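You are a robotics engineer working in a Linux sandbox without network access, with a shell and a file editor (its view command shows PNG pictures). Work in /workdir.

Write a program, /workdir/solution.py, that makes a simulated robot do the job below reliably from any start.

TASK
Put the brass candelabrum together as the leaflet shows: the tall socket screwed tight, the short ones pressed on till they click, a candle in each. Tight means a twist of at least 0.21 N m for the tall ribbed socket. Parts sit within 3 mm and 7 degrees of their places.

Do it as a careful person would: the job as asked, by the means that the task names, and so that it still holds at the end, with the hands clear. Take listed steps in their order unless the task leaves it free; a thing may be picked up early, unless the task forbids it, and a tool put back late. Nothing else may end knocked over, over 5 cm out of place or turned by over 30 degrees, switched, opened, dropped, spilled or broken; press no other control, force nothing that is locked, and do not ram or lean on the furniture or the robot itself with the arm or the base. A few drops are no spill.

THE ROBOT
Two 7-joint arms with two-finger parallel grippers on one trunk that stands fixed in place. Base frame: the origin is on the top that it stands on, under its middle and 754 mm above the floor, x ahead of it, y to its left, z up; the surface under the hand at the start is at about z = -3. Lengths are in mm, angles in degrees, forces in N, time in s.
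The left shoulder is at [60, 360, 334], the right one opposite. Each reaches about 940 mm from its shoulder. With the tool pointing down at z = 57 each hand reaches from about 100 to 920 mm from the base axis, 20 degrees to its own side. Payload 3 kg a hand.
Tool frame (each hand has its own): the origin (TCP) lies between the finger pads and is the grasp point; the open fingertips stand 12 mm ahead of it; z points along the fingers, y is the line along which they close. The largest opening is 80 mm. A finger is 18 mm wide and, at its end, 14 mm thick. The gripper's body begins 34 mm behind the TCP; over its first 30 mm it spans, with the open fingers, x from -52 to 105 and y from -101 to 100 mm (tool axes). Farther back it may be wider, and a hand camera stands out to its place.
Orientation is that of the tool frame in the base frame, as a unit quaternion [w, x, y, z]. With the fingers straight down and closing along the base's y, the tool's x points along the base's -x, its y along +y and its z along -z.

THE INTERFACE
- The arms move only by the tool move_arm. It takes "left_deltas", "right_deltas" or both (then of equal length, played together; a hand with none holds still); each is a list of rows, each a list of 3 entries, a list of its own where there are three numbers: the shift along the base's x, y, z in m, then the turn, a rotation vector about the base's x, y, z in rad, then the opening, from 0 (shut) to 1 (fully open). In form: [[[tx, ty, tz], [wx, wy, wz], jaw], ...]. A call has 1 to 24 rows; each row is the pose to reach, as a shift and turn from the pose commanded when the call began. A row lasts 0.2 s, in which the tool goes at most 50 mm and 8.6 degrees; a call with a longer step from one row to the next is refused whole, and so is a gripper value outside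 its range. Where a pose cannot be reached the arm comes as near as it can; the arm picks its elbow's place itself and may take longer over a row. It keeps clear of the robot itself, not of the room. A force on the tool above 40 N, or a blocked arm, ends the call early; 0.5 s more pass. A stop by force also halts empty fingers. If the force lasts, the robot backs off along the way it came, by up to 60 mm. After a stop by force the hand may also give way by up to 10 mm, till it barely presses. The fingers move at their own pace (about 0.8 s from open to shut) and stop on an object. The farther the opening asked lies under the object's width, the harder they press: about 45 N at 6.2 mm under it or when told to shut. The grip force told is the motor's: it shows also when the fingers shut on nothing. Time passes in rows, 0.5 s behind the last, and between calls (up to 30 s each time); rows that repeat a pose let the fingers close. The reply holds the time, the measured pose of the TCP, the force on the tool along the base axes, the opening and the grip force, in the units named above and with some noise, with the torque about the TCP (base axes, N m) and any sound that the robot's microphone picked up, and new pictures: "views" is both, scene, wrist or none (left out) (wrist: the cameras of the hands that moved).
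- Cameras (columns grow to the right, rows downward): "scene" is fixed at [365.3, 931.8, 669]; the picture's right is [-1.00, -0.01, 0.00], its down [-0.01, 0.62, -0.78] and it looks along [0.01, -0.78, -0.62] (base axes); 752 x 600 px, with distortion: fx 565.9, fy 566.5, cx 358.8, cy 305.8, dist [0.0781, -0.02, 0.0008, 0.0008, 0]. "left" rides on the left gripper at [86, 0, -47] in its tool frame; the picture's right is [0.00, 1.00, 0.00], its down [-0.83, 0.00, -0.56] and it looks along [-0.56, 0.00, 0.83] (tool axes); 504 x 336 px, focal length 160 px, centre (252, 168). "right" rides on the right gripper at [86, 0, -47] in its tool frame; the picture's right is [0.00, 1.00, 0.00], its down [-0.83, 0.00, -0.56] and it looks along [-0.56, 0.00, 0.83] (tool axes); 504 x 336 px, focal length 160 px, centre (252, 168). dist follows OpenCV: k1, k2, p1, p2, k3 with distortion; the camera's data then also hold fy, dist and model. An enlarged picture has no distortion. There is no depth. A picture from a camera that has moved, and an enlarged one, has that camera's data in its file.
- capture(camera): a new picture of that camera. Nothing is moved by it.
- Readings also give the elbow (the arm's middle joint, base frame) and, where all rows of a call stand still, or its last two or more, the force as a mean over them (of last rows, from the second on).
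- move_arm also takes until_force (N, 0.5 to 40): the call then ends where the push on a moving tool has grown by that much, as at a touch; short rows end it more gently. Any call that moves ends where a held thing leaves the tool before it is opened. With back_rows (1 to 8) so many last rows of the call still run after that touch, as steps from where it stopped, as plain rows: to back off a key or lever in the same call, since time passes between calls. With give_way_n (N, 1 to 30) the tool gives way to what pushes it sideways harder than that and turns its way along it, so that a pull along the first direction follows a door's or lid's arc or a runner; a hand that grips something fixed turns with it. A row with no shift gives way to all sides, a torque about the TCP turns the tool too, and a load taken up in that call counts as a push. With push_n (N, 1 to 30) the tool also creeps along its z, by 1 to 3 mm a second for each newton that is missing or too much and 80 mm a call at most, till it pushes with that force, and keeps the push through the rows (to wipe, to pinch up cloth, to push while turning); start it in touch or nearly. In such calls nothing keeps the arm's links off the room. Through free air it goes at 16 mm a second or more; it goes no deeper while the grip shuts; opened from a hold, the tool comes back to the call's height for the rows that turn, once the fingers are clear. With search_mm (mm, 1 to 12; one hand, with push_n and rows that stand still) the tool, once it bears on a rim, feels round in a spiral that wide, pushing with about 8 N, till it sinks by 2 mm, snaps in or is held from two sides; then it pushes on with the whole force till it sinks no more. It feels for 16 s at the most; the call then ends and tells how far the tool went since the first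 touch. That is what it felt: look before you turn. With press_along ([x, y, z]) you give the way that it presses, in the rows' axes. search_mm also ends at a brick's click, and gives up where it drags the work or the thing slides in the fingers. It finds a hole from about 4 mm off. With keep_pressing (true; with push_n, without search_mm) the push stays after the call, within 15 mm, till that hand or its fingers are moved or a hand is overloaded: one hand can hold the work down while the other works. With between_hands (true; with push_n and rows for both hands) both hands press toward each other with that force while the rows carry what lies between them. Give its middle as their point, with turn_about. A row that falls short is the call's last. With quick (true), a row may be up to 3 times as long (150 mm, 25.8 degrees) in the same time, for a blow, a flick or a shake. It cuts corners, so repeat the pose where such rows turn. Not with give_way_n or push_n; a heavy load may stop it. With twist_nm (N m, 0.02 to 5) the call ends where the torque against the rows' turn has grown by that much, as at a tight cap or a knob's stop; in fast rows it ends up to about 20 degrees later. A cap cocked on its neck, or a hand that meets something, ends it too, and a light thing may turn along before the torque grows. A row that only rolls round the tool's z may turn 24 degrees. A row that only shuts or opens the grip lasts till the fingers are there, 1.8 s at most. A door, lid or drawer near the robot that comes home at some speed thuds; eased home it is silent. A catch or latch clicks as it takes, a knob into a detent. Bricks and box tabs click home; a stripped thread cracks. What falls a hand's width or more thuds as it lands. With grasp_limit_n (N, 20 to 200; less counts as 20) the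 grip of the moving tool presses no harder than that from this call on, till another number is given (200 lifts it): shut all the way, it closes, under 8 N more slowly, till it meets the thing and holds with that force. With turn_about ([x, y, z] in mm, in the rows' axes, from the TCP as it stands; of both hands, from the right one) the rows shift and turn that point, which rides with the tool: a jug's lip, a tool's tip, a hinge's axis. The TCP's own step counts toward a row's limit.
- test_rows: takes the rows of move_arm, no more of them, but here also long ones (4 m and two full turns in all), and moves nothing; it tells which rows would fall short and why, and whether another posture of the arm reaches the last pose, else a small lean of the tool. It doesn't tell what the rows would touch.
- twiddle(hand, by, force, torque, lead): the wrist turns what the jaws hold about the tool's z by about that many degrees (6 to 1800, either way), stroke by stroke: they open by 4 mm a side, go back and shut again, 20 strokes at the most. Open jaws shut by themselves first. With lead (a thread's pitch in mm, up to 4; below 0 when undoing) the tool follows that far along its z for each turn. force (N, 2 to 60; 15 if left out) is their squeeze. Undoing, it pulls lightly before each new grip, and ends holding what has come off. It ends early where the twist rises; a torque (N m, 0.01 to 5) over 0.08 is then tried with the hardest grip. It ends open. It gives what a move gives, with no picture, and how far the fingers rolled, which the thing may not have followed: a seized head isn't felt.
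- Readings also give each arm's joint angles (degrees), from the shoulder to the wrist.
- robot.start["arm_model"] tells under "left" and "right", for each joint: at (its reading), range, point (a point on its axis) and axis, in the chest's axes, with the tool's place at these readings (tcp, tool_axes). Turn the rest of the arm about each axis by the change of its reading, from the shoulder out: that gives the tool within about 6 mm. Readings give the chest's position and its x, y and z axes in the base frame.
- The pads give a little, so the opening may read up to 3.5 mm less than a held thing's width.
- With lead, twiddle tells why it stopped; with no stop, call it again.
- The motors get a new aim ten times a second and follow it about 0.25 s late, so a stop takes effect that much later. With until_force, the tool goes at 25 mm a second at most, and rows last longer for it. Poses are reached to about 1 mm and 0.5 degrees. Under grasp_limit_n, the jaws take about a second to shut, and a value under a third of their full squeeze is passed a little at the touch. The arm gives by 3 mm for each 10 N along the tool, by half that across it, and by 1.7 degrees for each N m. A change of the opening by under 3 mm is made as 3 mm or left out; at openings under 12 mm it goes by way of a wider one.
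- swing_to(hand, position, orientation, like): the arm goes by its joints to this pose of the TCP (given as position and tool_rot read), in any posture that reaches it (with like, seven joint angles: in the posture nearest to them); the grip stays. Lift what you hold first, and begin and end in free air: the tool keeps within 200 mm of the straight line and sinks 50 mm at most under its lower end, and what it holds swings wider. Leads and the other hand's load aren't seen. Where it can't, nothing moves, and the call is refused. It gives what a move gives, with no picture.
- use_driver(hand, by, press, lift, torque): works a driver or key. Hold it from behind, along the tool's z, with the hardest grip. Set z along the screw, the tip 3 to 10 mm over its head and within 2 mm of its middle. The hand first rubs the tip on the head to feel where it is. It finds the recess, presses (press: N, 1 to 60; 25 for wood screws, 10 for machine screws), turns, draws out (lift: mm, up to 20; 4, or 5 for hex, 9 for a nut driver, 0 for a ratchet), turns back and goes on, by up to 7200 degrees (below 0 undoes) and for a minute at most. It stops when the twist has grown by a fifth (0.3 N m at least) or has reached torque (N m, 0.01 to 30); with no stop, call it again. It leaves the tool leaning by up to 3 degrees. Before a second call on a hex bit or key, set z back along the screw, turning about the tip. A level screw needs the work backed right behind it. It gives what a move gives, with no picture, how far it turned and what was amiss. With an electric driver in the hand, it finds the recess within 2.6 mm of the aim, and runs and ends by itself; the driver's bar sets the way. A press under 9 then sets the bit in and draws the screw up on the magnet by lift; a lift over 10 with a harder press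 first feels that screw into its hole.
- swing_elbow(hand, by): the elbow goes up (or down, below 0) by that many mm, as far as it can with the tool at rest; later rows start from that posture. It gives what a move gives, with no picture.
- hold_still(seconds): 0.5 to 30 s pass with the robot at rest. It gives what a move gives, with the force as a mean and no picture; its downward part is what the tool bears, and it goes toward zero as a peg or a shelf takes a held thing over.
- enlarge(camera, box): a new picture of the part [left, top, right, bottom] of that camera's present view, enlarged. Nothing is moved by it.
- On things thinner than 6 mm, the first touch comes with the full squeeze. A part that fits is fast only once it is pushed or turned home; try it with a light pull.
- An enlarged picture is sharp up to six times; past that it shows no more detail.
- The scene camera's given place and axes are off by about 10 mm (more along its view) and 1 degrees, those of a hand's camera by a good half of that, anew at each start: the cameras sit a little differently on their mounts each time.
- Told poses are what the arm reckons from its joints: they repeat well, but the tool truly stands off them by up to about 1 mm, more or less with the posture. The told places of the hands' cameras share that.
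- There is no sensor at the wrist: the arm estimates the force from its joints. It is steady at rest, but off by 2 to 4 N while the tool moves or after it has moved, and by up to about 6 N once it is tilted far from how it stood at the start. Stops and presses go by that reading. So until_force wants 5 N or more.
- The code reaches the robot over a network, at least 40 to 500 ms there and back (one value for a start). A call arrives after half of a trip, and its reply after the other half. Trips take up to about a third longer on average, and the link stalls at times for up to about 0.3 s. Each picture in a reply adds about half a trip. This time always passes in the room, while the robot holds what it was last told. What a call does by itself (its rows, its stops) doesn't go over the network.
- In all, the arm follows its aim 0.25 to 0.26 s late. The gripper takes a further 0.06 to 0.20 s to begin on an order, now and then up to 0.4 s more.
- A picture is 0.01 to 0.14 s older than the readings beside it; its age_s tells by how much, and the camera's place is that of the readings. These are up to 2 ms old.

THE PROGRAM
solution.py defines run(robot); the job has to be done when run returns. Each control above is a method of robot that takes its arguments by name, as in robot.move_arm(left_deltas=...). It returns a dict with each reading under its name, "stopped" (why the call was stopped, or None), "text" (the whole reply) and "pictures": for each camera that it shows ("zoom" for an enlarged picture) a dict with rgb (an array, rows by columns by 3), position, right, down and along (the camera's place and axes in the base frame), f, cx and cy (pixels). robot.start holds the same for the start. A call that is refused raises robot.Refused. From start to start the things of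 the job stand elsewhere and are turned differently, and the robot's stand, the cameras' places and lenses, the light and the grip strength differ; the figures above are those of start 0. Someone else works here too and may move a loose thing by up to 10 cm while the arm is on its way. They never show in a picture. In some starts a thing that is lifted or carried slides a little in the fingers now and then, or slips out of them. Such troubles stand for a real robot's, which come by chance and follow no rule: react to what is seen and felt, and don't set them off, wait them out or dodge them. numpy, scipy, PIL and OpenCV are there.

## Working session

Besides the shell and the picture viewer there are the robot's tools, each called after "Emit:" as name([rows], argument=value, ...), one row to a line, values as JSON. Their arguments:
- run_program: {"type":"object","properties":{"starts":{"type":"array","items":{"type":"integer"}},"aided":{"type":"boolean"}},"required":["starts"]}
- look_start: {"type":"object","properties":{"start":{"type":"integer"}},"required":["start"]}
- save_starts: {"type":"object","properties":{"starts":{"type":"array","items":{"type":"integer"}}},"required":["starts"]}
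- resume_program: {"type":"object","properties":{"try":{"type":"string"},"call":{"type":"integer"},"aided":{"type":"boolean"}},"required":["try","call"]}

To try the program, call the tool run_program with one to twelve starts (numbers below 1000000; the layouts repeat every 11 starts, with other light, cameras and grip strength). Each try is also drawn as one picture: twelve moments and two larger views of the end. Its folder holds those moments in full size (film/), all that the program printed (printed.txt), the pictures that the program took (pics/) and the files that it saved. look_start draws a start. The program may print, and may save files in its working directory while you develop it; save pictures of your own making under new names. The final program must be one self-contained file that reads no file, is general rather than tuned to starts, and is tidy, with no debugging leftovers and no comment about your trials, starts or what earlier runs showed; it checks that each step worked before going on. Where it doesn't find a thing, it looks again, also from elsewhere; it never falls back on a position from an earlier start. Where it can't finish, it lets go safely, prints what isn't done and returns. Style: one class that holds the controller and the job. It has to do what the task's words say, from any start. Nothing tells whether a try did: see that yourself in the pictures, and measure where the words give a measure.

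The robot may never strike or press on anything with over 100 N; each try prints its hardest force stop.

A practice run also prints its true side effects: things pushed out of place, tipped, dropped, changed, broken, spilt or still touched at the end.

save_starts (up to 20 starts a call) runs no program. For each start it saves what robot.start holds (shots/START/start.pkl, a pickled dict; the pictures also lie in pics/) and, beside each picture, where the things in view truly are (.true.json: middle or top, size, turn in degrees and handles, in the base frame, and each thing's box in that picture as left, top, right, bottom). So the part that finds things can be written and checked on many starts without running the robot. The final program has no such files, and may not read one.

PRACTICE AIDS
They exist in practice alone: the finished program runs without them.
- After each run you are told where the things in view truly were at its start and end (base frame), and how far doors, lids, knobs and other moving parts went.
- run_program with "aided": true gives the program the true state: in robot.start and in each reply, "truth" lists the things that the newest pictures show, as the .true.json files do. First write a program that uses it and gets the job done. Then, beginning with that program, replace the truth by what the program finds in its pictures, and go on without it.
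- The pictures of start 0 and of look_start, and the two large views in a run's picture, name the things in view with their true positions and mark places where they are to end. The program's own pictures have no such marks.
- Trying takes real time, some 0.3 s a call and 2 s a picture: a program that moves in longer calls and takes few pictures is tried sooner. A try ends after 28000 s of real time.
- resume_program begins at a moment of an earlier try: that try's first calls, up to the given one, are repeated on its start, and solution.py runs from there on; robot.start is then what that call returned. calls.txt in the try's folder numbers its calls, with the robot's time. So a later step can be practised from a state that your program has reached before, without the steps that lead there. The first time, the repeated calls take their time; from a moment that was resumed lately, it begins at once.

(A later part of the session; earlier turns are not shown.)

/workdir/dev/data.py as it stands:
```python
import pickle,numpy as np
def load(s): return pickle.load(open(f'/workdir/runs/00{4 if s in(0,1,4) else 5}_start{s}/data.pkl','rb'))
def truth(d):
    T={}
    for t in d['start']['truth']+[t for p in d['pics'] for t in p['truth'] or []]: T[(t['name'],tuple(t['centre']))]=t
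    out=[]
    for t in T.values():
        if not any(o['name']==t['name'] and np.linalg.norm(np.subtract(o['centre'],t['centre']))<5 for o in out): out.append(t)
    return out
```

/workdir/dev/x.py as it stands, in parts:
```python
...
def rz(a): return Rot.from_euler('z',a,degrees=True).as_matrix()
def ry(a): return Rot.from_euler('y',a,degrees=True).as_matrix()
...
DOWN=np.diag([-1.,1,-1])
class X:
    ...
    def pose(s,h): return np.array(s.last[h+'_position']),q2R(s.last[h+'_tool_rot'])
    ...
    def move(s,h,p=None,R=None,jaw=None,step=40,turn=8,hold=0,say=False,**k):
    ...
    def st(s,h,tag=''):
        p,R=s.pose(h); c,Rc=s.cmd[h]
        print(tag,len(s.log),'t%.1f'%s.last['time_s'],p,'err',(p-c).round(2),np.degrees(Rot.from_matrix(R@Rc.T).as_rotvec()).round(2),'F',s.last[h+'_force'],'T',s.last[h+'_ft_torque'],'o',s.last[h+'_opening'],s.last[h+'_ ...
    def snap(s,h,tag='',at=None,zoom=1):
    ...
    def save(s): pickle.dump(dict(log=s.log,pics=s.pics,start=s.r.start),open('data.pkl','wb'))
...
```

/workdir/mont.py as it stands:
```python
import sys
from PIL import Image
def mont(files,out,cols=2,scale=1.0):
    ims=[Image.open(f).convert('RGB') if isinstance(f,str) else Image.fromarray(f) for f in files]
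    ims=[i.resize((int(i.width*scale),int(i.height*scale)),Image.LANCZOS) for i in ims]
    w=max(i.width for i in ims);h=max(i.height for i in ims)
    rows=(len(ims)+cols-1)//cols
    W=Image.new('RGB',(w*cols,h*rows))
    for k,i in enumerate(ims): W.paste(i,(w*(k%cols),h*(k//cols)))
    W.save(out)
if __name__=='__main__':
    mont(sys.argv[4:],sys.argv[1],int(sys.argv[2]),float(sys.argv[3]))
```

```bash
cd /workdir; cat > dev/cal.py <<'E'
import sys; sys.path.insert(0,'/workdir/dev')
from data import *; from x import *
import cv2,time
from scipy.optimize import least_squares
def axes(p): return np.array([p['right'],p['down'],p['along']]).T
def ortho(p,A,c,z,mm,x0=-50,x1=620,y0=-520,y1=700):
    K=np.array([[p['f'],0,p['cx']-.5],[0,p['f'],p['cy']-.5],[0,0,1]])
    H=A.T@np.column_stack([[mm,0,0],[0,mm,0],np.array([x0,y0,z])-c])
    g=np.log(cv2.GaussianBlur(p['rgb'].astype(np.float32).mean(2),(0,0),.7*mm)+12)
    sz=((x1-x0)//mm,(y1-y0)//mm)
    o=cv2.warpPerspective(g,K@H,sz,flags=cv2.INTER_LINEAR|cv2.WARP_INVERSE_MAP,borderMode=cv2.BORDER_REPLICATE)
    m=cv2.warpPerspective(np.ones(g.shape,np.uint8),K@H,sz,flags=cv2.INTER_NEAREST|cv2.WARP_INVERSE_MAP)
    o=o-cv2.GaussianBlur(o,(0,0),6); o=o/np.sqrt(cv2.GaussianBlur(o*o,(0,0),8)+.03**2)
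    return o,cv2.erode(m,np.ones((25,25),np.uint8)),H
def matches(P,x,mm,reach,C):
    O=[ortho(p,axes(p)@Rot.from_rotvec(x[3:6]/300).as_matrix(),c+axes(p)@x[:3],x[6],mm) for p,c in zip(P,C)]; out=[]
    for i in range(len(P)):
        for j in range(i):
            a=cv2.goodFeaturesToTrack(O[i][0],400,.02,14,mask=O[i][1]&O[j][1],blockSize=11)
            if a is None: continue
            for u in a[:,0].astype(float):
                c=cv2.matchTemplate(cv2.getRectSubPix(O[j][0],(31+2*reach,)*2,tuple(u)),cv2.getRectSubPix(O[i][0],(31,31),tuple(u)),cv2.TM_CCOEFF_NORMED)
                _,top,_,(a_,b_)=cv2.minMaxLoc(c)
                if top>.65 and 0<a_<2*reach and 0<b_<2*reach:
                    w=c[b_-1:b_+2,a_-1:a_+2]
                    g=np.array([w[1,2]-w[1,0],w[2,1]-w[0,1]])/2; xy=(w[2,2]+w[0,0]-w[0,2]-w[2,0])/4
                    Hs=np.array([[w[1,0]+w[1,2]-2*top,xy],[xy,w[0,1]+w[2,1]-2*top]])
                    if np.linalg.eigvalsh(Hs)[1]>-.02: continue
                    v=u+[a_-reach,b_-reach]-np.linalg.solve(Hs,g)
                    out.append([i,j,*(O[i][2]@[*u,1]),*(O[j][2]@[*v,1])])
    return np.array(out)
def calib(P,M,C,x0,scs,free=False):
    A=np.array([axes(p) for p in P]); I=M[:,0].astype(int); J=M[:,1].astype(int)
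    n=len(P)
    def res(x,full=False):
        R=A@Rot.from_rotvec(x[3:6]/300).as_matrix(); c=C+A@x[:3]
        if free: c=c+x[7:].reshape(n,3)
        def hit(k,r):
            d=np.einsum('nij,nj->ni',R[k],r); return c[k,:2]+d[:,:2]*((x[6]-c[k,2])/d[:,2])[:,None]
        e=(hit(I,M[:,2:5])-hit(J,M[:,5:8]))*400/(c[:,2].mean()-x[6])
        return e if full else np.r_[e.ravel(),x[7:]*.2]
    x=np.r_[x0,np.zeros(3*n if free else 0)]
    for sc in scs: x=least_squares(res,x,loss='cauchy',f_scale=sc).x
    return x,np.linalg.norm(res(x,True),axis=1)
def full(P,C=None):
    if C is None: C=np.array([p['position'] for p in P])
    x=np.zeros(7); M=matches(P,x,2,18,C); x,e=calib(P,M,C,x,(5,1.5))
    M=matches(P,x,1,4,C); x,e=calib(P,M,C,x,(1,.4)); return x,e,M
if __name__=='__main__':
  np.set_printoptions(precision=2,suppress=True,linewidth=200)
  for s in range(11):
    d=load(s)
    for h in('left','right'):
        P=[p for p in d['pics'] if p['hand']==h]; t=time.time()
        C=np.array([p['position'] for p in P]); C2=np.array([p['pose'][0]+p['pose'][1]@[86,0,-47] for p in P])
        x,e,M=full(P); t=time.time()-t
        x2,e2=calib(P,M,C2,x,(.4,)); x3,e3=calib(P,M,C,x,(.4,),True)
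        print(s,h[0],x,len(e),'cam %.2f tool %.2f free %.2f'%tuple(np.median(a) for a in(e,e2,e3)),truth(d)[0]['foot_top_z'][0],'%.1fs'%t,(C-C2).mean(0),np.abs(x3[7:]).max().round(2))
E
python3 dev/cal.py
```

```text
0 l [-2.8  -3.1  -4.33 -0.3   1.26  3.67 -3.39] 955 cam 0.52 tool 0.71 free 0.40 -3.0 0.9s [-0.18  0.07 -0.38] 0.4
0 r [-12.02  -0.26   9.65   1.09  -0.74  -1.24  -2.98] 814 cam 0.68 tool 0.82 free 0.51 -3.0 0.8s [-0.04  0.27  0.37] 1.6
1 l [-4.66 -3.43 -1.18  0.88 -4.07  1.34 -4.04] 75 cam 1.39 tool 1.35 free 1.18 -5.0 0.9s [-0.15  0.06 -0.32] 2.89
1 r [-1.71 -1.41  7.55  0.82  0.79 -1.63 -4.17] 315 cam 0.72 tool 0.75 free 0.71 -5.0 0.8s [0.03 0.31 0.42] 0.56
2 l [-4.03  1.09  0.47  0.19  0.37 -1.86 -4.16] 355 cam 0.65 tool 0.69 free 0.59 -4.0 0.9s [-0.08  0.03 -0.48] 0.84
2 r [ 0.   -1.49  2.08  0.24  2.91 -4.13 -3.74] 860 cam 0.45 tool 0.38 free 0.35 -4.0 0.8s [-0.02  0.44  0.31] 0.51
3 l [ 2.39 -1.83  7.95 -0.8  -2.4   3.57 -7.44] 759 cam 0.44 tool 0.45 free 0.43 -8.0 0.9s [-0.08  0.11 -0.43] 0.22
3 r [-1.61 -5.49  3.05  2.03  1.52  0.95 -7.82] 371 cam 0.52 tool 0.52 free 0.45 -8.0 0.8s [0.09 0.41 0.24] 0.49
4 l [-2.89  1.75  4.83  0.33  1.    0.57 -6.78] 827 cam 0.60 tool 0.60 free 0.46 -7.0 0.8s [-0.1   0.2  -0.45] 0.61
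4 r [ 3.15  4.58 -1.99  3.76  1.06  0.27 -7.32] 659 cam 0.60 tool 0.59 free 0.63 -7.0 0.7s [0.1  0.3  0.34] 1.18
5 l [-13.02   3.5  -13.31   1.25   3.82   1.87  -2.79] 868 cam 0.47 tool 0.54 free 0.38 -3.0 0.8s [-0.18 -0.05 -0.5 ] 0.31
5 r [ 3.44 -3.58  1.84 -0.4   2.77  2.88 -2.08] 140 cam 1.19 tool 1.22 free 1.17 -3.0 0.8s [0.17 0.22 0.48] 0.55
6 l [  0.43  -0.22 -12.73  -0.27  -4.36   0.16  -4.79] 130 cam 0.79 tool 0.79 free 0.78 -5.0 0.9s [-0.05  0.06 -0.44] 0.44
6 r [-4.74  1.61 -2.08  0.04  1.52  1.76 -4.82] 1010 cam 0.58 tool 0.68 free 0.44 -5.0 0.8s [0.3  0.42 0.49] 1.09
7 l [ 3.62 -0.45  4.93 -0.96 -1.28  3.01 -5.56] 642 cam 1.65 tool 1.77 free 0.62 -6.0 0.9s [ 0.04  0.12 -0.56] 4.23
7 r [ 3.88 -6.55 10.61  0.62  1.26 -0.2  -6.81] 1019 cam 0.36 tool 0.57 free 0.33 -6.0 0.8s [0.1  0.19 0.32] 0.3
8 l [-1.68 -0.63  0.31  2.93  0.75 -0.32  0.21] 724 cam 0.55 tool 0.54 free 0.49 -1.0 0.8s [-0.16  0.06 -0.61] 0.5
8 r [-1.61 -0.47  0.91  0.61 -1.01  2.18 -1.14] 1045 cam 0.36 tool 0.38 free 0.34 -1.0 0.8s [0.03 0.41 0.48] 0.21
9 l [-0.22 -2.1   5.46 -2.06 -0.77  0.65 -2.98] 721 cam 0.50 tool 0.52 free 0.46 -3.0 0.8s [-0.13  0.1  -0.64] 0.46
9 r [-4.13 -3.07 -8.13 -0.28 -3.03  1.19 -2.28] 308 cam 0.80 tool 0.76 free 0.70 -3.0 0.8s [0.04 0.25 0.52] 0.63
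10 l [ 7.02  0.73  5.51  4.46 -1.03 -2.   -1.79] 890 cam 0.47 tool 0.50 free 0.44 -2.0 0.9s [ 0.05 -0.   -0.44] 0.32
10 r [-1.99  1.82  3.96 -2.95 -1.3  -1.1  -1.77] 511 cam 0.57 tool 0.56 free 0.54 -2.0 0.8s [0.04 0.17 0.19] 0.6
```

```bash
cd /workdir; python3 -c "
import sys; sys.path.insert(0,'dev')
from data import *
import mont
d=load(7)
for p in d['pics'][1:5]: print([t['position'].tolist() for t in p['tiles']][::5],p['pose'][0],p['q'])
ims=[load(s)['pics'][k]['rgb'][200:536,500:1004] for s,k in((1,3),(5,7),(6,3),(7,3),(9,7),(8,7))]
mont.mont(ims,'v/a.png',3)
"
```

```text
[[317.5, 613.1, 383.2], [317.6, 613.1, 383.2]] [330.  539.8 319.8] [-16.2, -44.0, -11.2, 160.0, -22.3, 62.2, -94.4]
[[484.2, 294.7, 376.6], [484.2, 294.7, 376.6]] [399.6 279.3 330. ] [26.1, -36.6, -11.7, 152.8, -8.0, 63.4, -149.6]
[[375.5, 337.7, 406.6], [375.5, 337.7, 406.6]] [419.9 330.1 320. ] [-2.6, -9.6, 8.3, 129.2, -1.2, 94.3, -4.4]
[[282.3, 82.5, 400.5], [282.3, 82.6, 400.5]] [329.7 129.9 329.7] [2.8, -35.7, 26.1, 149.1, 33.1, 74.1, 56.2]
```

View /workdir/v/a.png

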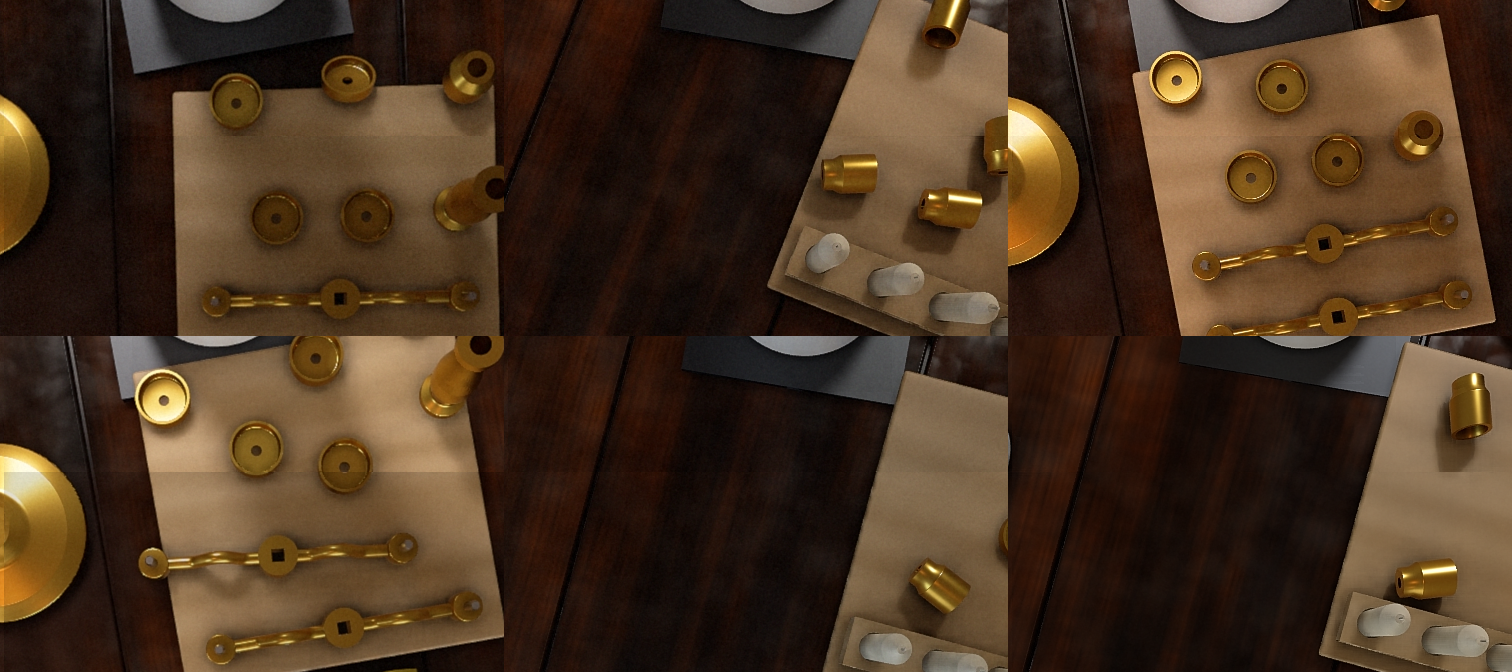

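```bash
cd /workdir; python3 -c "
import sys; sys.path.insert(0,'dev')
from data import *
for s in range(20):
    d=pickle.load(open(f'shots/{s}/start.pkl','rb'))
    print(s,[(p['rgb'].shape[:2],p['f'],p['cx'],p['cy'],p.get('fy'),p.get('dist')) for c,p in d['pictures'].items() if c!='scene'])
d=load(7)
print([(t['f'],t['cx'],t['cy']) for t in d['pics'][1]['tiles']])
"
```

```text
0 [((336, 504), 160.3, 252.0, 168.0, None, None), ((336, 504), 160.3, 252.0, 168.0, None, None)]
1 [((336, 504), 160.3, 252.0, 168.0, None, None), ((336, 504), 160.3, 252.0, 168.0, None, None)]
2 [((336, 504), 160.3, 252.0, 168.0, None, None), ((336, 504), 160.3, 252.0, 168.0, None, None)]
3 [((336, 504), 160.3, 252.0, 168.0, None, None), ((336, 504), 160.3, 252.0, 168.0, None, None)]
4 [((336, 504), 160.3, 252.0, 168.0, None, None), ((336, 504), 160.3, 252.0, 168.0, None, None)]
5 [((336, 504), 160.3, 252.0, 168.0, None, None), ((336, 504), 160.3, 252.0, 168.0, None, None)]
6 [((336, 504), 160.3, 252.0, 168.0, None, None), ((336, 504), 160.3, 252.0, 168.0, None, None)]
7 [((336, 504), 160.3, 252.0, 168.0, None, None), ((336, 504), 160.3, 252.0, 168.0, None, None)]
8 [((336, 504), 160.3, 252.0, 168.0, None, None), ((336, 504), 160.3, 252.0, 168.0, None, None)]
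9 [((336, 504), 160.3, 252.0, 168.0, None, None), ((336, 504), 160.3, 252.0, 168.0, None, None)]
10 [((336, 504), 160.3, 252.0, 168.0, None, None), ((336, 504), 160.3, 252.0, 168.0, None, None)]
11 [((336, 504), 160.3, 252.0, 168.0, None, None), ((336, 504), 160.3, 252.0, 168.0, None, None)]
12 [((336, 504), 160.3, 252.0, 168.0, None, None), ((336, 504), 160.3, 252.0, 168.0, None, None)]
13 [((336, 504), 160.3, 252.0, 168.0, None, None), ((336, 504), 160.3, 252.0, 168.0, None, None)]
14 [((336, 504), 160.3, 252.0, 168.0, None, None), ((336, 504), 160.3, 252.0, 168.0, None, None)]
15 [((336, 504), 160.3, 252.0, 168.0, None, None), ((336, 504), 160.3, 252.0, 168.0, None, None)]
16 [((336, 504), 160.3, 252.0, 168.0, None, None), ((336, 504), 160.3, 252.0, 168.0, None, None)]
17 [((336, 504), 160.3, 252.0, 168.0, None, None), ((336, 504), 160.3, 252.0, 168.0, None, None)]
18 [((336, 504), 160.3, 252.0, 168.0, None, None), ((336, 504), 160.3, 252.0, 168.0, None, None)]
19 [((336, 504), 160.3, 252.0, 168.0, None, None), ((336, 504), 160.3, 252.0, 168.0, None, None)]
[(480.9, 756.0, 504.0), (480.9, 252.0, 504.0), (480.9, -252.0, 504.0), (480.9, 756.0, 168.0), (480.9, 252.0, 168.0), (480.9, -252.0, 168.0)]
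```

```bash
cd /workdir; cat > dev/cal2.py <<'E'
from cal import *
np.set_printoptions(precision=2,suppress=True,linewidth=200)
for s,h in((0,'left'),(0,'right'),(2,'right'),(3,'left'),(4,'left'),(5,'left'),(6,'right'),(7,'left'),(7,'right'),(8,'right'),(10,'left')):
    d=load(s); P=[p for p in d['pics'] if p['hand']==h]
    x0,e0,M=full(P); C=np.array([p['position'] for p in P])
    A=np.array([axes(p) for p in P]); I=M[:,0].astype(int); J=M[:,1].astype(int)
    def res(x,full=False):
        R=A@Rot.from_rotvec(x[3:6]/300).as_matrix(); c=C+A@x[:3]
        def hit(k,r):
            r=r/r[:,2:]; r[:,:2]*=1+x[7]/100+x[8]/100*(r[:,:2]**2).sum(1,keepdims=True); r[:,:2]+=x[9:11]/160
            d=np.einsum('nij,nj->ni',R[k],r); return c[k,:2]+d[:,:2]*((x[6]-c[k,2])/d[:,2])[:,None]
        e=(hit(I,M[:,2:5])-hit(J,M[:,5:8]))*400/(c[:,2].mean()-x[6])
        return (e,hit(I,M[:,2:5])) if full else e.ravel()
    x=least_squares(res,np.r_[x0,0,0,0,0],loss='cauchy',f_scale=.4).x
    e,w=res(x,True); en=np.linalg.norm(e,axis=1)
    print(s,h,x0,'%.2f'%np.median(e0),'\n      ',x,'%.2f'%np.median(en),[(i,j,int(((I==i)&(J==j)).sum()),round(float(np.median(en[(I==i)&(J==j)])),2)) for i in range(4) for j in range(i) if ((I==i)&(J==j)).any()])
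E
cd dev; python3 cal2.py
```

```text
0 left [-2.8  -3.1  -4.33 -0.3   1.26  3.67 -3.39] 0.52 
       [-2.4  -3.48 -4.21 -0.18  1.26  3.68 -3.31  0.03  0.04 -0.15  0.23] 0.51 [(1, 0, 145, 0.45), (2, 0, 156, 0.47), (2, 1, 237, 0.46), (3, 0, 32, 0.67), (3, 1, 176, 0.62), (3, 2, 209, 0.56)]
0 right [-12.02  -0.26   9.65   1.09  -0.74  -1.24  -2.98] 0.68 
       [-11.9   -0.69  10.6    1.39  -0.54  -1.18  -2.78   0.28  -0.06  -0.18   0.34] 0.66 [(1, 0, 110, 0.79), (2, 0, 112, 0.69), (2, 1, 214, 0.6), (3, 0, 45, 1.33), (3, 1, 165, 0.55), (3, 2, 168, 0.59)]
2 right [ 0.   -1.49  2.08  0.24  2.91 -4.13 -3.74] 0.45 
       [-0.06 -0.99 -1.48 -0.22  3.08 -4.24 -3.81 -0.72 -0.21 -0.1  -0.43] 0.40 [(1, 0, 119, 0.36), (2, 0, 124, 0.52), (2, 1, 217, 0.32), (3, 0, 66, 0.35), (3, 1, 164, 0.35), (3, 2, 170, 0.43)]
3 left [ 2.39 -1.83  7.95 -0.8  -2.4   3.57 -7.44] 0.44 
       [ 2.5  -2.16  8.9  -0.37 -2.38  3.52 -7.16  0.31 -0.01 -0.06  0.4 ] 0.40 [(1, 0, 119, 0.37), (2, 0, 154, 0.39), (2, 1, 197, 0.43), (3, 0, 10, 0.58), (3, 1, 129, 0.45), (3, 2, 150, 0.38)]
4 left [-2.89  1.75  4.83  0.33  1.    0.57 -6.78] 0.60 
       [-2.85  0.96  8.15  1.27  1.08  0.47 -6.13  0.88  0.11 -0.06  0.89] 0.54 [(1, 0, 131, 0.55), (2, 0, 144, 0.48), (2, 1, 220, 0.56), (3, 0, 23, 0.89), (3, 1, 148, 0.51), (3, 2, 161, 0.54)]
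5 left [-13.02   3.5  -13.31   1.25   3.82   1.87  -2.79] 0.47 
       [-12.83   3.96 -13.76   1.06   3.83   1.91  -2.95  -0.12  -0.04  -0.08  -0.29] 0.45 [(1, 0, 120, 0.55), (2, 0, 130, 0.5), (2, 1, 232, 0.4), (3, 0, 33, 0.57), (3, 1, 165, 0.48), (3, 2, 188, 0.38)]
6 right [-4.74  1.61 -2.08  0.04  1.52  1.76 -4.82] 0.58 
       [-3.87  1.1  -2.52  0.15  1.6   1.74 -4.71 -0.13  0.05 -0.39  0.29] 0.59 [(1, 0, 131, 0.64), (2, 0, 142, 0.5), (2, 1, 242, 0.51), (3, 0, 66, 0.71), (3, 1, 218, 0.72), (3, 2, 211, 0.59)]
7 left [ 3.62 -0.45  4.93 -0.96 -1.28  3.01 -5.56] 1.65 
       [ 7.13 -2.53 -1.25 -1.11 -0.88  3.08 -7.55 -1.55 -0.07 -1.73  0.5 ] 1.39 [(1, 0, 90, 0.95), (2, 0, 107, 0.93), (2, 1, 176, 1.07), (3, 0, 12, 2.93), (3, 1, 119, 1.63), (3, 2, 138, 2.39)]
7 right [ 3.88 -6.55 10.61  0.62  1.26 -0.2  -6.81] 0.36 
       [ 4.1  -6.7   9.89  0.59  1.31 -0.23 -6.78 -0.15 -0.02 -0.12  0.05] 0.35 [(1, 0, 134, 0.39), (2, 0, 135, 0.35), (2, 1, 261, 0.32), (3, 0, 71, 0.41), (3, 1, 210, 0.35), (3, 2, 208, 0.37)]
8 right [-1.61 -0.47  0.91  0.61 -1.01  2.18 -1.14] 0.36 
       [-1.4   0.05 -0.48  0.24 -1.02  2.15 -1.26 -0.34 -0.03 -0.08 -0.41] 0.34 [(1, 0, 147, 0.37), (2, 0, 147, 0.31), (2, 1, 267, 0.31), (3, 0, 65, 0.45), (3, 1, 216, 0.32), (3, 2, 203, 0.35)]
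10 left [ 7.02  0.73  5.51  4.46 -1.03 -2.   -1.79] 0.47 
       [ 6.78  0.85  4.3   4.18 -1.08 -1.95 -2.03 -0.34 -0.01  0.12 -0.22] 0.46 [(1, 0, 113, 0.5), (2, 0, 148, 0.47), (2, 1, 237, 0.41), (3, 0, 22, 0.98), (3, 1, 174, 0.45), (3, 2, 196, 0.45)]
```

```bash
cd /workdir; cat > dev/cal3.py <<'E'
from cal import *
np.set_printoptions(precision=2,suppress=True,linewidth=200)
def chain(m,q):
    R=np.eye(3); t=np.array([0,0,334.]); pts=[];ax=[]
    for k in range(7):
        p=np.array(m['point'][k]); a=np.array(m['axis'][k]); pts.append(R@p+t); ax.append(R@a)
        Rk=Rot.from_rotvec(a*np.radians(q[k]-m['at'][k])).as_matrix(); t=t+R@(p-Rk@p); R=R@Rk
    return np.array(pts),np.array(ax),R@m['tcp']+t,R@np.array(m['tool_axes']).T
for s,h in((0,'left'),(0,'right'),(2,'right'),(3,'left'),(4,'left'),(5,'left'),(6,'right'),(7,'left'),(7,'right'),(8,'right'),(10,'left')):
    d=load(s); P=[p for p in d['pics'] if p['hand']==h]
    x0,e0,M=full(P); C=np.array([p['position'] for p in P])
    A=np.array([axes(p) for p in P]); I=M[:,0].astype(int); J=M[:,1].astype(int)
    ch=[chain(d['start']['arm_model'][h],p['q']) for p in P]
    Jw=np.array([c[1].T for c in ch]); Jv=np.array([np.cross(c[1],p['position']-c[0]).T for c,p in zip(ch,P)])
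    def res(x,full=False):
        dq=np.radians(x[7:14])
        R=Rot.from_rotvec(Jw@dq).as_matrix()@A@Rot.from_rotvec(x[3:6]/300).as_matrix(); c=C+A@x[:3]+Jv@dq
        def hit(k,r):
            d=np.einsum('nij,nj->ni',R[k],r); return c[k,:2]+d[:,:2]*((x[6]-c[k,2])/d[:,2])[:,None]
        e=(hit(I,M[:,2:5])-hit(J,M[:,5:8]))*400/(c[:,2].mean()-x[6])
        return e if full else np.r_[e.ravel(),x[7:]*1.5]
    x=least_squares(res,np.r_[x0,np.zeros(7)],loss='cauchy',f_scale=.4).x
    en=np.linalg.norm(res(x,True),axis=1)
    print(s,h,x0,'%.2f'%np.median(e0),'fk err',np.array([np.linalg.norm(c[2]-p['pose'][0]) for c,p in zip(ch,P)]),'\n      ',x,'%.2f'%np.median(en))
E
cd dev; python3 cal3.py
```

```text
0 left [-2.8  -3.1  -4.33 -0.3   1.26  3.67 -3.39] 0.52 fk err [0.62 0.31 0.25 0.66] 
       [-3.03 -3.11 -3.99 -0.2   1.39  3.99 -3.8  -0.07  0.04  0.03 -0.04  0.09  0.04  0.01] 0.39
0 right [-12.02  -0.26   9.65   1.09  -0.74  -1.24  -2.98] 0.68 fk err [0.36 0.28 0.46 0.49] 
       [-12.15  -0.26  10.94   0.78  -0.77  -0.76  -2.76   1.31  -0.1    0.07   0.03  -0.13   0.16  -0.01] 0.41
2 right [ 0.   -1.49  2.08  0.24  2.91 -4.13 -3.74] 0.45 fk err [0.66 0.59 0.58 0.66] 
       [-0.29 -1.68  1.5   0.14  3.1  -4.09 -4.17  0.02  0.06 -0.05 -0.07 -0.04 -0.06 -0.  ] 0.34
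3 left [ 2.39 -1.83  7.95 -0.8  -2.4   3.57 -7.44] 0.44 fk err [0.35 0.54 0.96 0.17] 
       [ 2.49 -1.57  7.65 -0.63 -2.44  3.94 -7.76 -0.02  0.15 -0.09 -0.03  0.07 -0.04 -0.04] 0.40
4 left [-2.89  1.75  4.83  0.33  1.    0.57 -6.78] 0.60 fk err [0.46 0.22 0.25 0.43] 
       [-3.13  2.01  4.88  0.7   1.06  1.64 -7.34 -0.11  0.15 -0.09 -0.1   0.19  0.05  0.  ] 0.41
5 left [-13.02   3.5  -13.31   1.25   3.82   1.87  -2.79] 0.47 fk err [0.11 0.28 0.8  0.84] 
       [-25.5    2.92 -12.62   1.67  28.88 -35.15  -3.73   1.58   0.04  -0.08  -0.03  -0.     0.02  -8.61] 0.38
6 right [-4.74  1.61 -2.08  0.04  1.52  1.76 -4.82] 0.58 fk err [0.18 0.36 0.3  0.29] 
       [-4.96  1.32 -0.76 -0.25  1.55  2.39 -5.05  0.01 -0.14  0.21  0.04 -0.15  0.07  0.05] 0.36
7 left [ 3.62 -0.45  4.93 -0.96 -1.28  3.01 -5.56] 1.65 fk err [0.43 0.45 0.56 0.61] 
       [ 2.58  0.76  2.16 -0.33 -0.99  3.17 -4.54 -0.12 -0.12  0.01  0.07  0.35  0.06  0.04] 0.48
7 right [ 3.88 -6.55 10.61  0.62  1.26 -0.2  -6.81] 0.36 fk err [0.48 0.19 0.32 0.38] 
       [ 3.95 -6.56 10.75  0.54  1.14  0.09 -6.49  0.18 -0.07  0.01  0.01 -0.05  0.06 -0.02] 0.32
8 right [-1.61 -0.47  0.91  0.61 -1.01  2.18 -1.14] 0.36 fk err [0.26 0.41 0.34 0.45] 
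       [-1.65 -0.62  1.04  0.57 -0.99  2.32 -1.35 -0.02 -0.03  0.02 -0.02 -0.02 -0.01  0.  ] 0.35
10 left [ 7.02  0.73  5.51  4.46 -1.03 -2.   -1.79] 0.47 fk err [0.49 0.62 0.37 0.39] 
       [ 7.01 -0.01  6.16  4.32 -0.75 -2.36 -2.94 -3.66 -0.05  0.14 -0.01 -0.01  0.04 -0.05] 0.37
```

```bash
cd /workdir
cat dev/x.py > solution.py; cat >> solution.py <<'E'
def run(robot):
    x=X(robot)
    try:
        for h,m in(('left',1),('right',-1)):
            p=x.cmd[h][0].copy(); p[2]=380; x.move(h,p)
        # right camera looks at the left hand
        x.move('left',[400,250,330],DOWN)
        x.move('right',[400,-150,330],rz(90)@DOWN@ry(-40))
        for yaw in(0,-90):
            x.move('left',R=rz(yaw)@DOWN,jaw=.5,hold=3)
            x.snap('right','hand',[400,250,400],3); x.pics[-1]['other']=x.pose('left')
            x.snap('right','hand',[400,250,360],6); x.pics[-1]['other']=x.pose('left')
        x.move('left',[400,500,330],DOWN,jaw=1)
        h='right'
        x.move(h,[330,-150,300],DOWN@ry(45))
        x.move(h,[300,-150,200])
        for jaw in(1,.5,0):
            x.move(h,jaw=jaw,hold=4); p,R=x.pose(h)
            x.snap(h,'fing',p+R@[0,0,-8],2.2); x.snap(h,'fing',p+R@[0,jaw*40+9,-4],6)
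        x.move(h,[300,-150,250],DOWN,jaw=1)
        for yaw in(0,90,180):
            x.move(h,[280,-70,150],rz(yaw)@DOWN)
            x.snap(h,'tall',[253,-68,25],6); x.snap(h,'short',[310,-72,24],6); x.snap(h,'candle',[371,-52,70],4)
        x.move(h,[300,-100,300])
        for yaw in(180,120,70):
            x.move(h,[263,109,300],rz(yaw)@DOWN);x.move(h,[263,109,200])
            x.snap(h,'foot',[263,109,10],2.5); x.snap(h,'stem',[263,109,165],6); x.move(h,[263,109,300])
        x.move(h,[400,-300,380],DOWN)
        h='left'
        for yaw in(0,-90,-180):
            x.move(h,[320,480,130],rz(yaw)@DOWN@ry(20 if yaw==0 else 0))
            x.snap(h,'column',[262,530,44],5); x.snap(h,'ball',[202,529,24],6); x.snap(h,'pan',[295,449,13],6); x.snap(h,'arm',[365,470,24],3); x.snap(h,'peg',[370,517,24],6)
    finally: x.save()
E
```

```text
(no output)
```

Emit:
run_program(starts=[8], aided=true)

```text
start 8: the program ran to its end; ended at 72 s after 70 calls; force stops 0; side effects: none; picture: runs/006_start8/film.png
truly, at the start (base frame, mm): candelabrum foot middle [263.0, 109.0, 86.0], turned -109.0 degrees; tall column middle [262.0, 530.0, 44.0], turned 55.0 degrees; brass ball middle [202.0, 529.0, 24.0], turned -2.0 degrees; curved arm middle [422.0, 411.0, 24.0], turned -96.0 degrees; curved arm middle [360.0, 417.0, 24.0], turned -96.0 degrees; drip pan middle [295.0, 449.0, 13.0], turned -96.0 degrees; short candle middle [371.0, -52.0, 59.0], turned -96.0 degrees; drip pan middle [288.0, 374.0, 13.0], turned -96.0 degrees; short candle middle [366.0, -104.0, 59.0], turned -96.0 degrees; drip pan middle [189.0, 433.0, 13.0], turned -10.0 degrees; short candle middle [360.0, -156.0, 59.0], turned -96.0 degrees; drip pan middle [226.0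, 291.0, 12.0], turned -50.0 degrees; short candle middle [355.0, -207.0, 59.0], turned -96.0 degrees; short candle middle [350.0, -259.0, 59.0], turned -96.0 degrees; tall ribbed socket middle [253.0, -68.0, 25.0], turned 89.0 degrees; short socket middle [310.0, -72.0, 24.0], turned -148.0 degrees
truly, at the end (base frame, mm): candelabrum foot middle [263.0, 109.0, 86.0], turned -109.0 degrees; tall column middle [262.0, 530.0, 44.0], turned 55.0 degrees; brass ball middle [202.0, 529.0, 24.0], turned -2.0 degrees; curved arm middle [422.0, 411.0, 24.0], turned -96.0 degrees; curved arm middle [360.0, 417.0, 24.0], turned -96.0 degrees; drip pan middle [295.0, 449.0, 13.0], turned -96.0 degrees; short candle middle [371.0, -52.0, 59.0], turned -96.0 degrees; drip pan middle [288.0, 374.0, 13.0], turned -96.0 degrees; short candle middle [366.0, -104.0, 59.0], turned -96.0 degrees; drip pan middle [189.0, 433.0, 13.0], turned -10.0 degrees; short candle middle [360.0, -156.0, 59.0], turned -96.0 degrees; drip pan middle [226.0, 291.0, 12.0], turned -50.0 degrees; short candle middle [355.0, -207.0, 59.0], turned -96.0 degrees; short candle middle [350.0, -259.0, 59.0], turned -96.0 degrees; tall ribbed socket middle [253.0, -68.0, 25.0], turned 89.0 degrees; short socket middle [310.0, -72.0, 24.0], turned -148.0 degrees
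```

```bash
cd /workdir; python3 -c "
import pickle,mont
d=pickle.load(open('runs/006_start8/data.pkl','rb'))
mont.mont([p['rgb'] for p in d['pics'] if p['tag'] in('hand','fing')][:9],'v/a.png',3)
"
```

```text
(no output)
```

View /workdir/v/a.png

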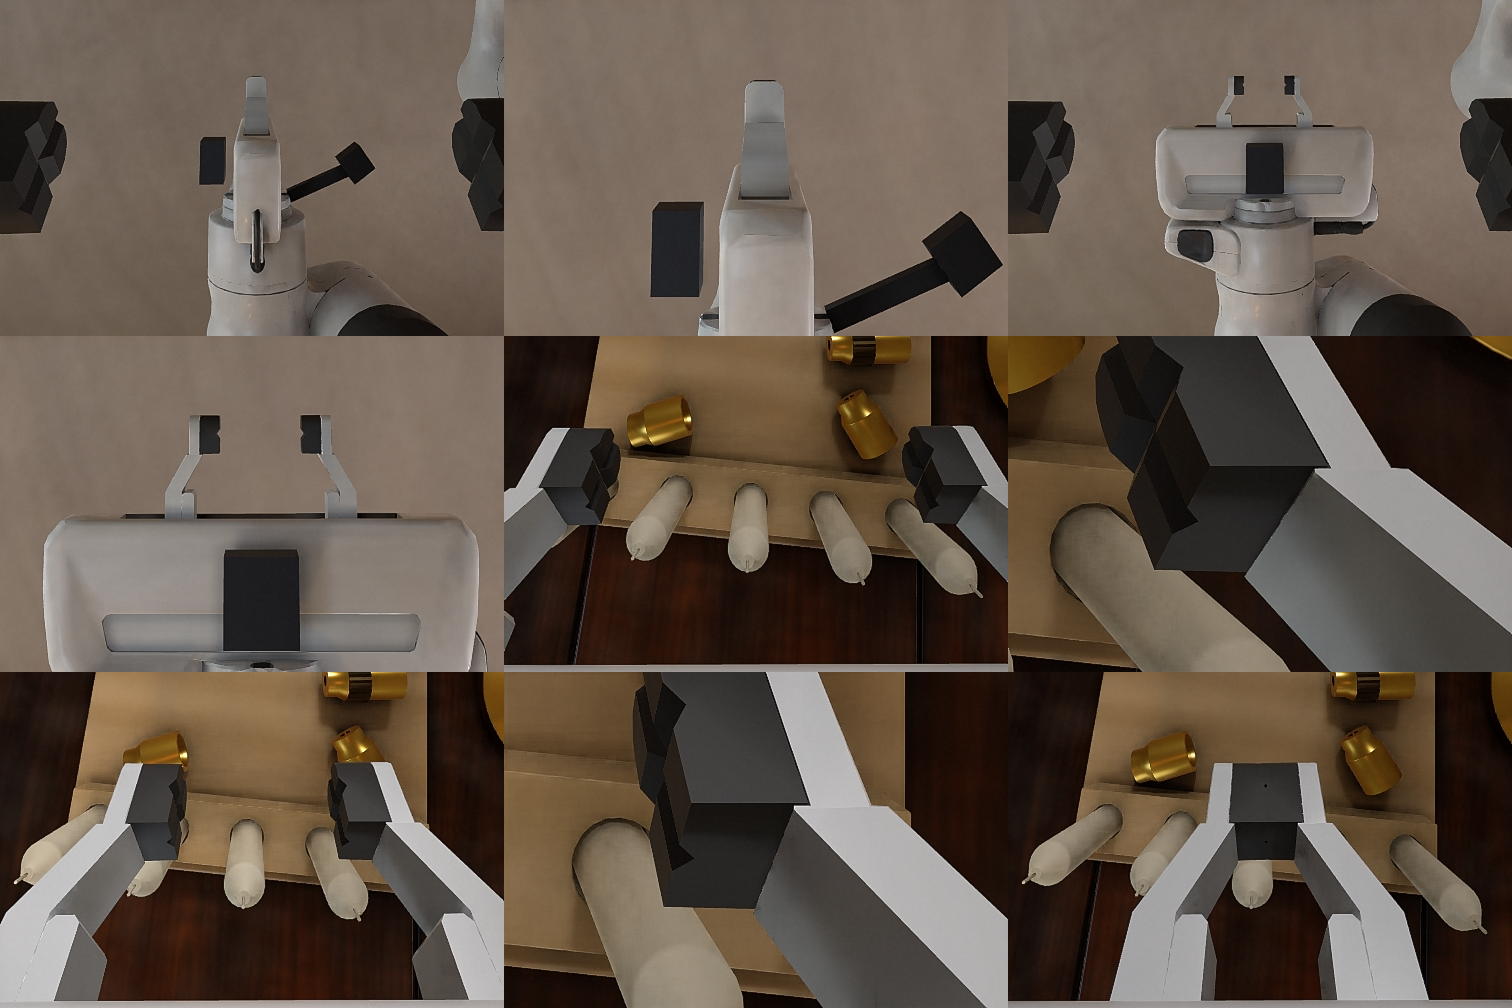

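```bash
cd /workdir; python3 -c "
import pickle,mont
d=pickle.load(open('runs/006_start8/data.pkl','rb'))
print([(i,p['tag']) for i,p in enumerate(d['pics'])])
mont.mont([d['pics'][i]['rgb'] for i in(10,13,11,14,17,15,19,25,35,36,33,34)],'v/a.png',3)
"
```

```text
[(0, 'hand'), (1, 'hand'), (2, 'hand'), (3, 'hand'), (4, 'fing'), (5, 'fing'), (6, 'fing'), (7, 'fing'), (8, 'fing'), (9, 'fing'), (10, 'tall'), (11, 'short'), (12, 'candle'), (13, 'tall'), (14, 'short'), (15, 'candle'), (16, 'tall'), (17, 'short'), (18, 'candle'), (19, 'foot'), (20, 'stem'), (21, 'foot'), (22, 'stem'), (23, 'foot'), (24, 'stem'), (25, 'column'), (26, 'ball'), (27, 'pan'), (28, 'arm'), (29, 'peg'), (30, 'column'), (31, 'ball'), (32, 'pan'), (33, 'arm'), (34, 'peg'), (35, 'column'), (36, 'ball'), (37, 'pan'), (38, 'arm'), (39, 'peg')]
```

View /workdir/v/a.png

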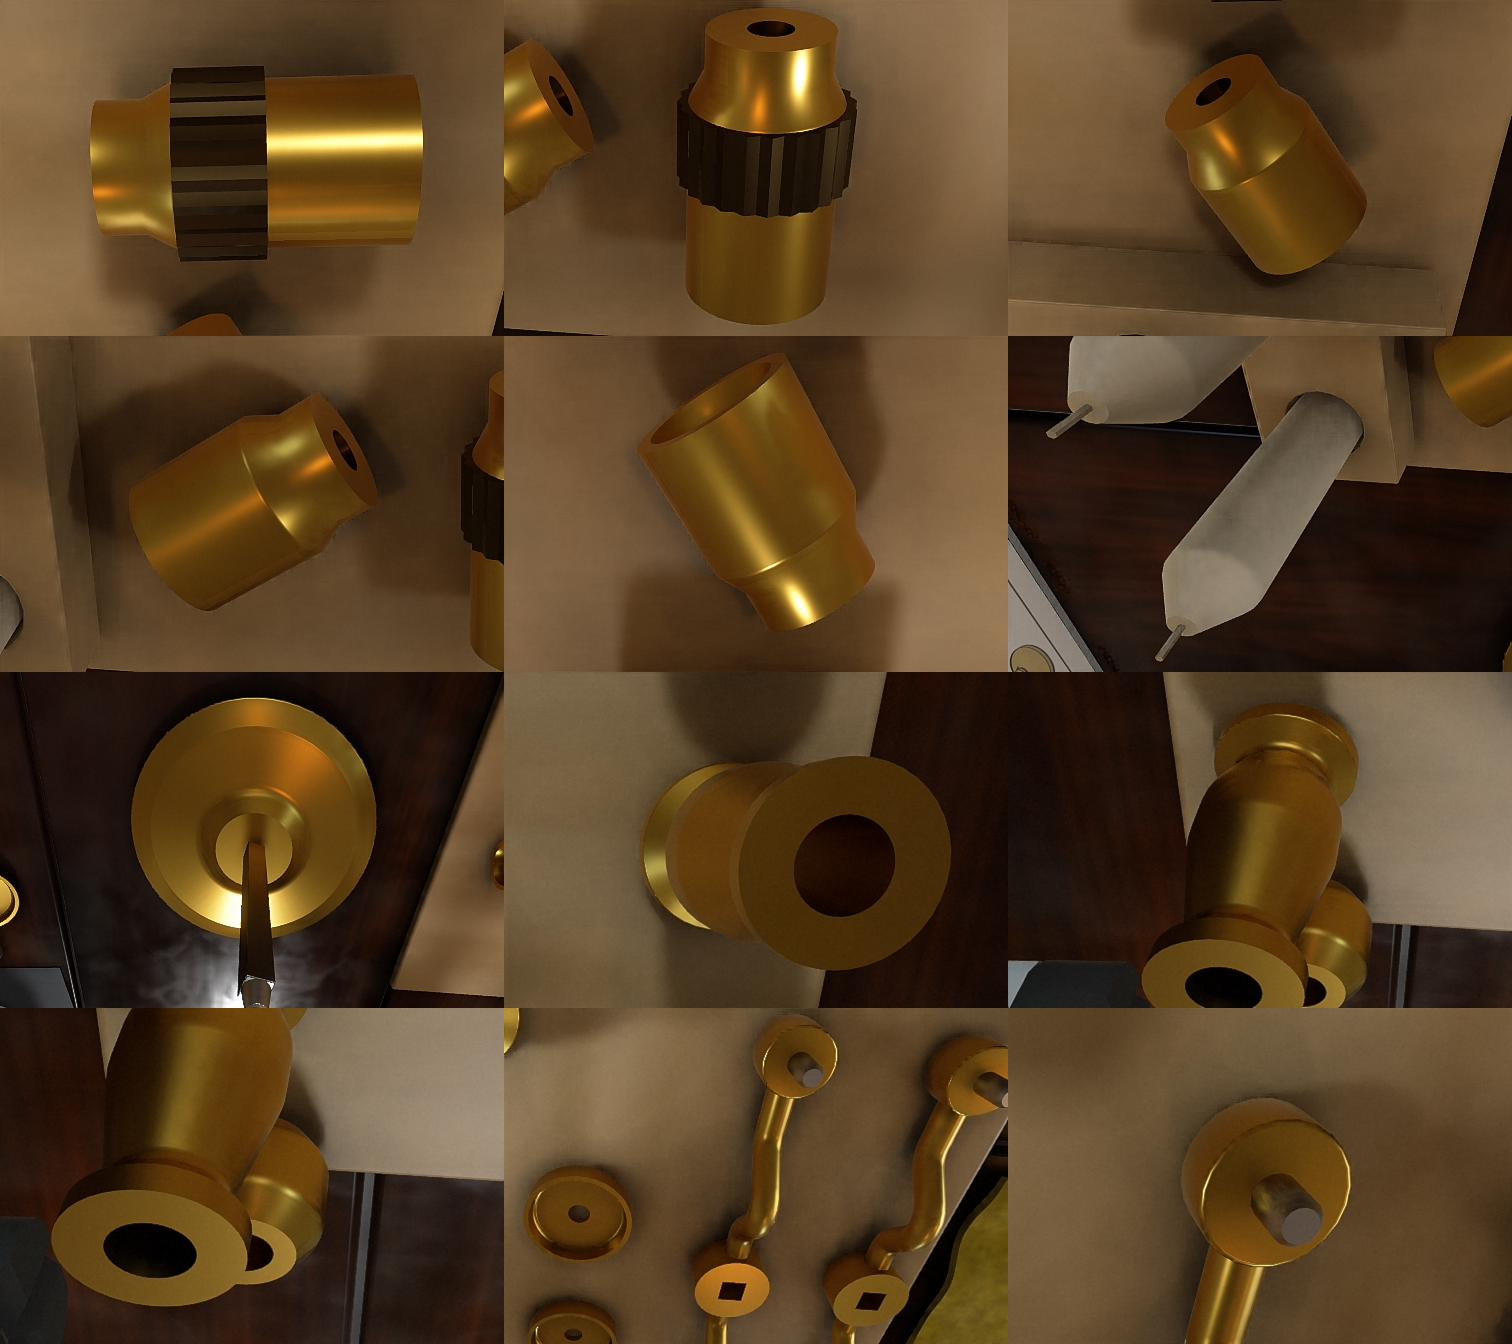

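```bash
cd /workdir; cat dev/x.py > solution.py; cat >> solution.py <<'E'
def run(robot):
    x=X(robot); import sys; sys.stdout=open('log.txt','w')
    F=np.array([263,109.])
    try:
        for h,m in(('left',1),('right',-1)):
            p=x.cmd[h][0].copy(); p[2]=380; x.move(h,p)
        x.move('right',[400,-60,380],rz(90)@DOWN@ry(-56))
        h='left'
        def show(tag,dz,yaw=-90,zoom=6):
            x.move(h,[400,200,350],rz(yaw)@DOWN); x.move(h,[400,60 if yaw else 110,335+dz],hold=2); p,R=x.pose(h); x.st(h,'show '+tag)
            x.snap('right',tag,p-[0,0,dz],zoom); x.pics[-1]['other']=(p,R)
            if tag=='arm':
                for dx in(-90,-45,0): x.snap('right',tag,p-[dx,0,dz],6); x.pics[-1]['other']=(p,R)
            x.move(h,[350,150,350])
        def pick(p,yaw,jaw):
            x.move(h,[p[0]+30,p[1],300],rz(yaw)@DOWN,jaw=jaw); x.move(h,[p[0],p[1],p[2]+50]); x.move(h,p,step=15,hold=1); x.st(h,'at')
            x.move(h,jaw=0); x.st(h,'grip'); x.move(h,[p[0],p[1],p[2]+40],step=15,hold=3); x.st(h,'up'); x.move(h,[p[0]+50,p[1],300])
        def put(tag,yaw,z0,z1,jaw):
            x.move(h,[*F,z0+40],rz(yaw)@DOWN); x.move(h,[*F,z0+22],hold=2); p,R=x.pose(h); x.snap(h,'in'+tag,p-[0,0,25],3.5)
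            x.move(h,[*F,z0+3],hold=2); x.st(h,'hover')
            r=x.move(h,[*F,z1],step=3,until_force=8); x.st(h,'down')
            if r['stopped'] and x.pose(h)[0][2]>z1+4:
                x.snap(h,'stuck',x.pose(h)[0]-[0,0,15],3.5)
                x.move(h,push_n=8,search_mm=4,hold=2,say=True); x.st(h,'search')
                p=x.pose(h)[0]; x.move(h,[p[0],p[1],z1],step=3,until_force=8); x.st(h,'down')
            r=x.move(h,jaw=jaw); print({k:v for k,v in r.items() if 'sound' in k or 'hear' in k}); p=x.pose(h)[0]; x.move(h,[p[0],p[1],230]); pic=x.snap(h,'after'+tag,[*F,130],2)
            print([(t['name'],t['centre'],t['foot_top_z'],t['yaw'],t['tilt']) for t in pic['truth'] if np.hypot(*(t['centre'][:2]-F))<20])
            x.move(h,[p[0],p[1],300])
        pick([262,530,76],-30,.7); show('column',30); put('column',-90,174+67,143,.6)
        pick([360,417,23],-96,.6); show('arm',0,0,3); put('arm',-109,174+14,143,.6)
        pick([422,411,23],-96,.6); put('arm',-19,174+14,143,.6)
        pick([202,529,28],-30,.7); show('ball',4); put('ball',-64,174+19,141,.6)
        pick([295,449,22.5],-50,.72); show('pan',9); put('pan',-64,174+13.5,160,.7)
    finally: x.save(); sys.stdout.flush()
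E
```

```text
(no output)
```

Emit:
run_program(starts=[8], aided=true)

```text
start 8: the program ran to its end; ended at 156 s after 98 calls; force stops 0; side effects: none; picture: runs/007_start8/film.png
truly, at the start (base frame, mm): candelabrum foot middle [263.0, 109.0, 86.0], turned -109.0 degrees; tall column middle [262.0, 530.0, 44.0], turned 55.0 degrees; brass ball middle [202.0, 529.0, 24.0], turned -2.0 degrees; curved arm middle [422.0, 411.0, 24.0], turned -96.0 degrees; curved arm middle [360.0, 417.0, 24.0], turned -96.0 degrees; drip pan middle [295.0, 449.0, 13.0], turned -96.0 degrees; short candle middle [371.0, -52.0, 59.0], turned -96.0 degrees; drip pan middle [288.0, 374.0, 13.0], turned -96.0 degrees; short candle middle [366.0, -104.0, 59.0], turned -96.0 degrees; drip pan middle [189.0, 433.0, 13.0], turned -10.0 degrees; short candle middle [360.0, -156.0, 59.0], turned -96.0 degrees; drip pan middle [226.0, 291.0, 12.0], turned -50.0 degrees; short candle middle [355.0, -207.0, 59.0], turned -96.0 degrees; short candle middle [350.0, -259.0, 59.0], turned -96.0 degrees; tall ribbed socket middle [253.0, -68.0, 25.0], turned 89.0 degrees; short socket middle [310.0, -72.0, 24.0], turned -148.0 degrees
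truly, at the end (base frame, mm): candelabrum foot middle [263.0, 109.0, 86.0], turned -109.0 degrees; tall column middle [263.0, 109.0, 64.0], turned -6.0 degrees; brass ball middle [202.0, 529.0, 24.0], turned -2.0 degrees; curved arm middle [263.0, 109.0, 130.0], turned -19.0 degrees; curved arm middle [263.0, 109.0, 114.0], turned -109.0 degrees; drip pan middle [295.0, 449.0, 13.0], turned -96.0 degrees; short candle middle [371.0, -52.0, 59.0], turned -96.0 degrees; drip pan middle [288.0, 374.0, 13.0], turned -96.0 degrees; short candle middle [366.0, -104.0, 59.0], turned -96.0 degrees; drip pan middle [189.0, 433.0, 13.0], turned -10.0 degrees; short candle middle [360.0, -156.0, 59.0], turned -96.0 degrees; drip pan middle [226.0, 291.0, 12.0], turned -50.0 degrees; short candle middle [355.0, -207.0, 59.0], turned -96.0 degrees; drip pan middle [73.0, -168.0, 3.0], turned 120.0 degrees; short candle middle [350.0, -259.0, 59.0], turned -96.0 degrees; tall ribbed socket middle [253.0, -68.0, 25.0], turned 89.0 degrees
```

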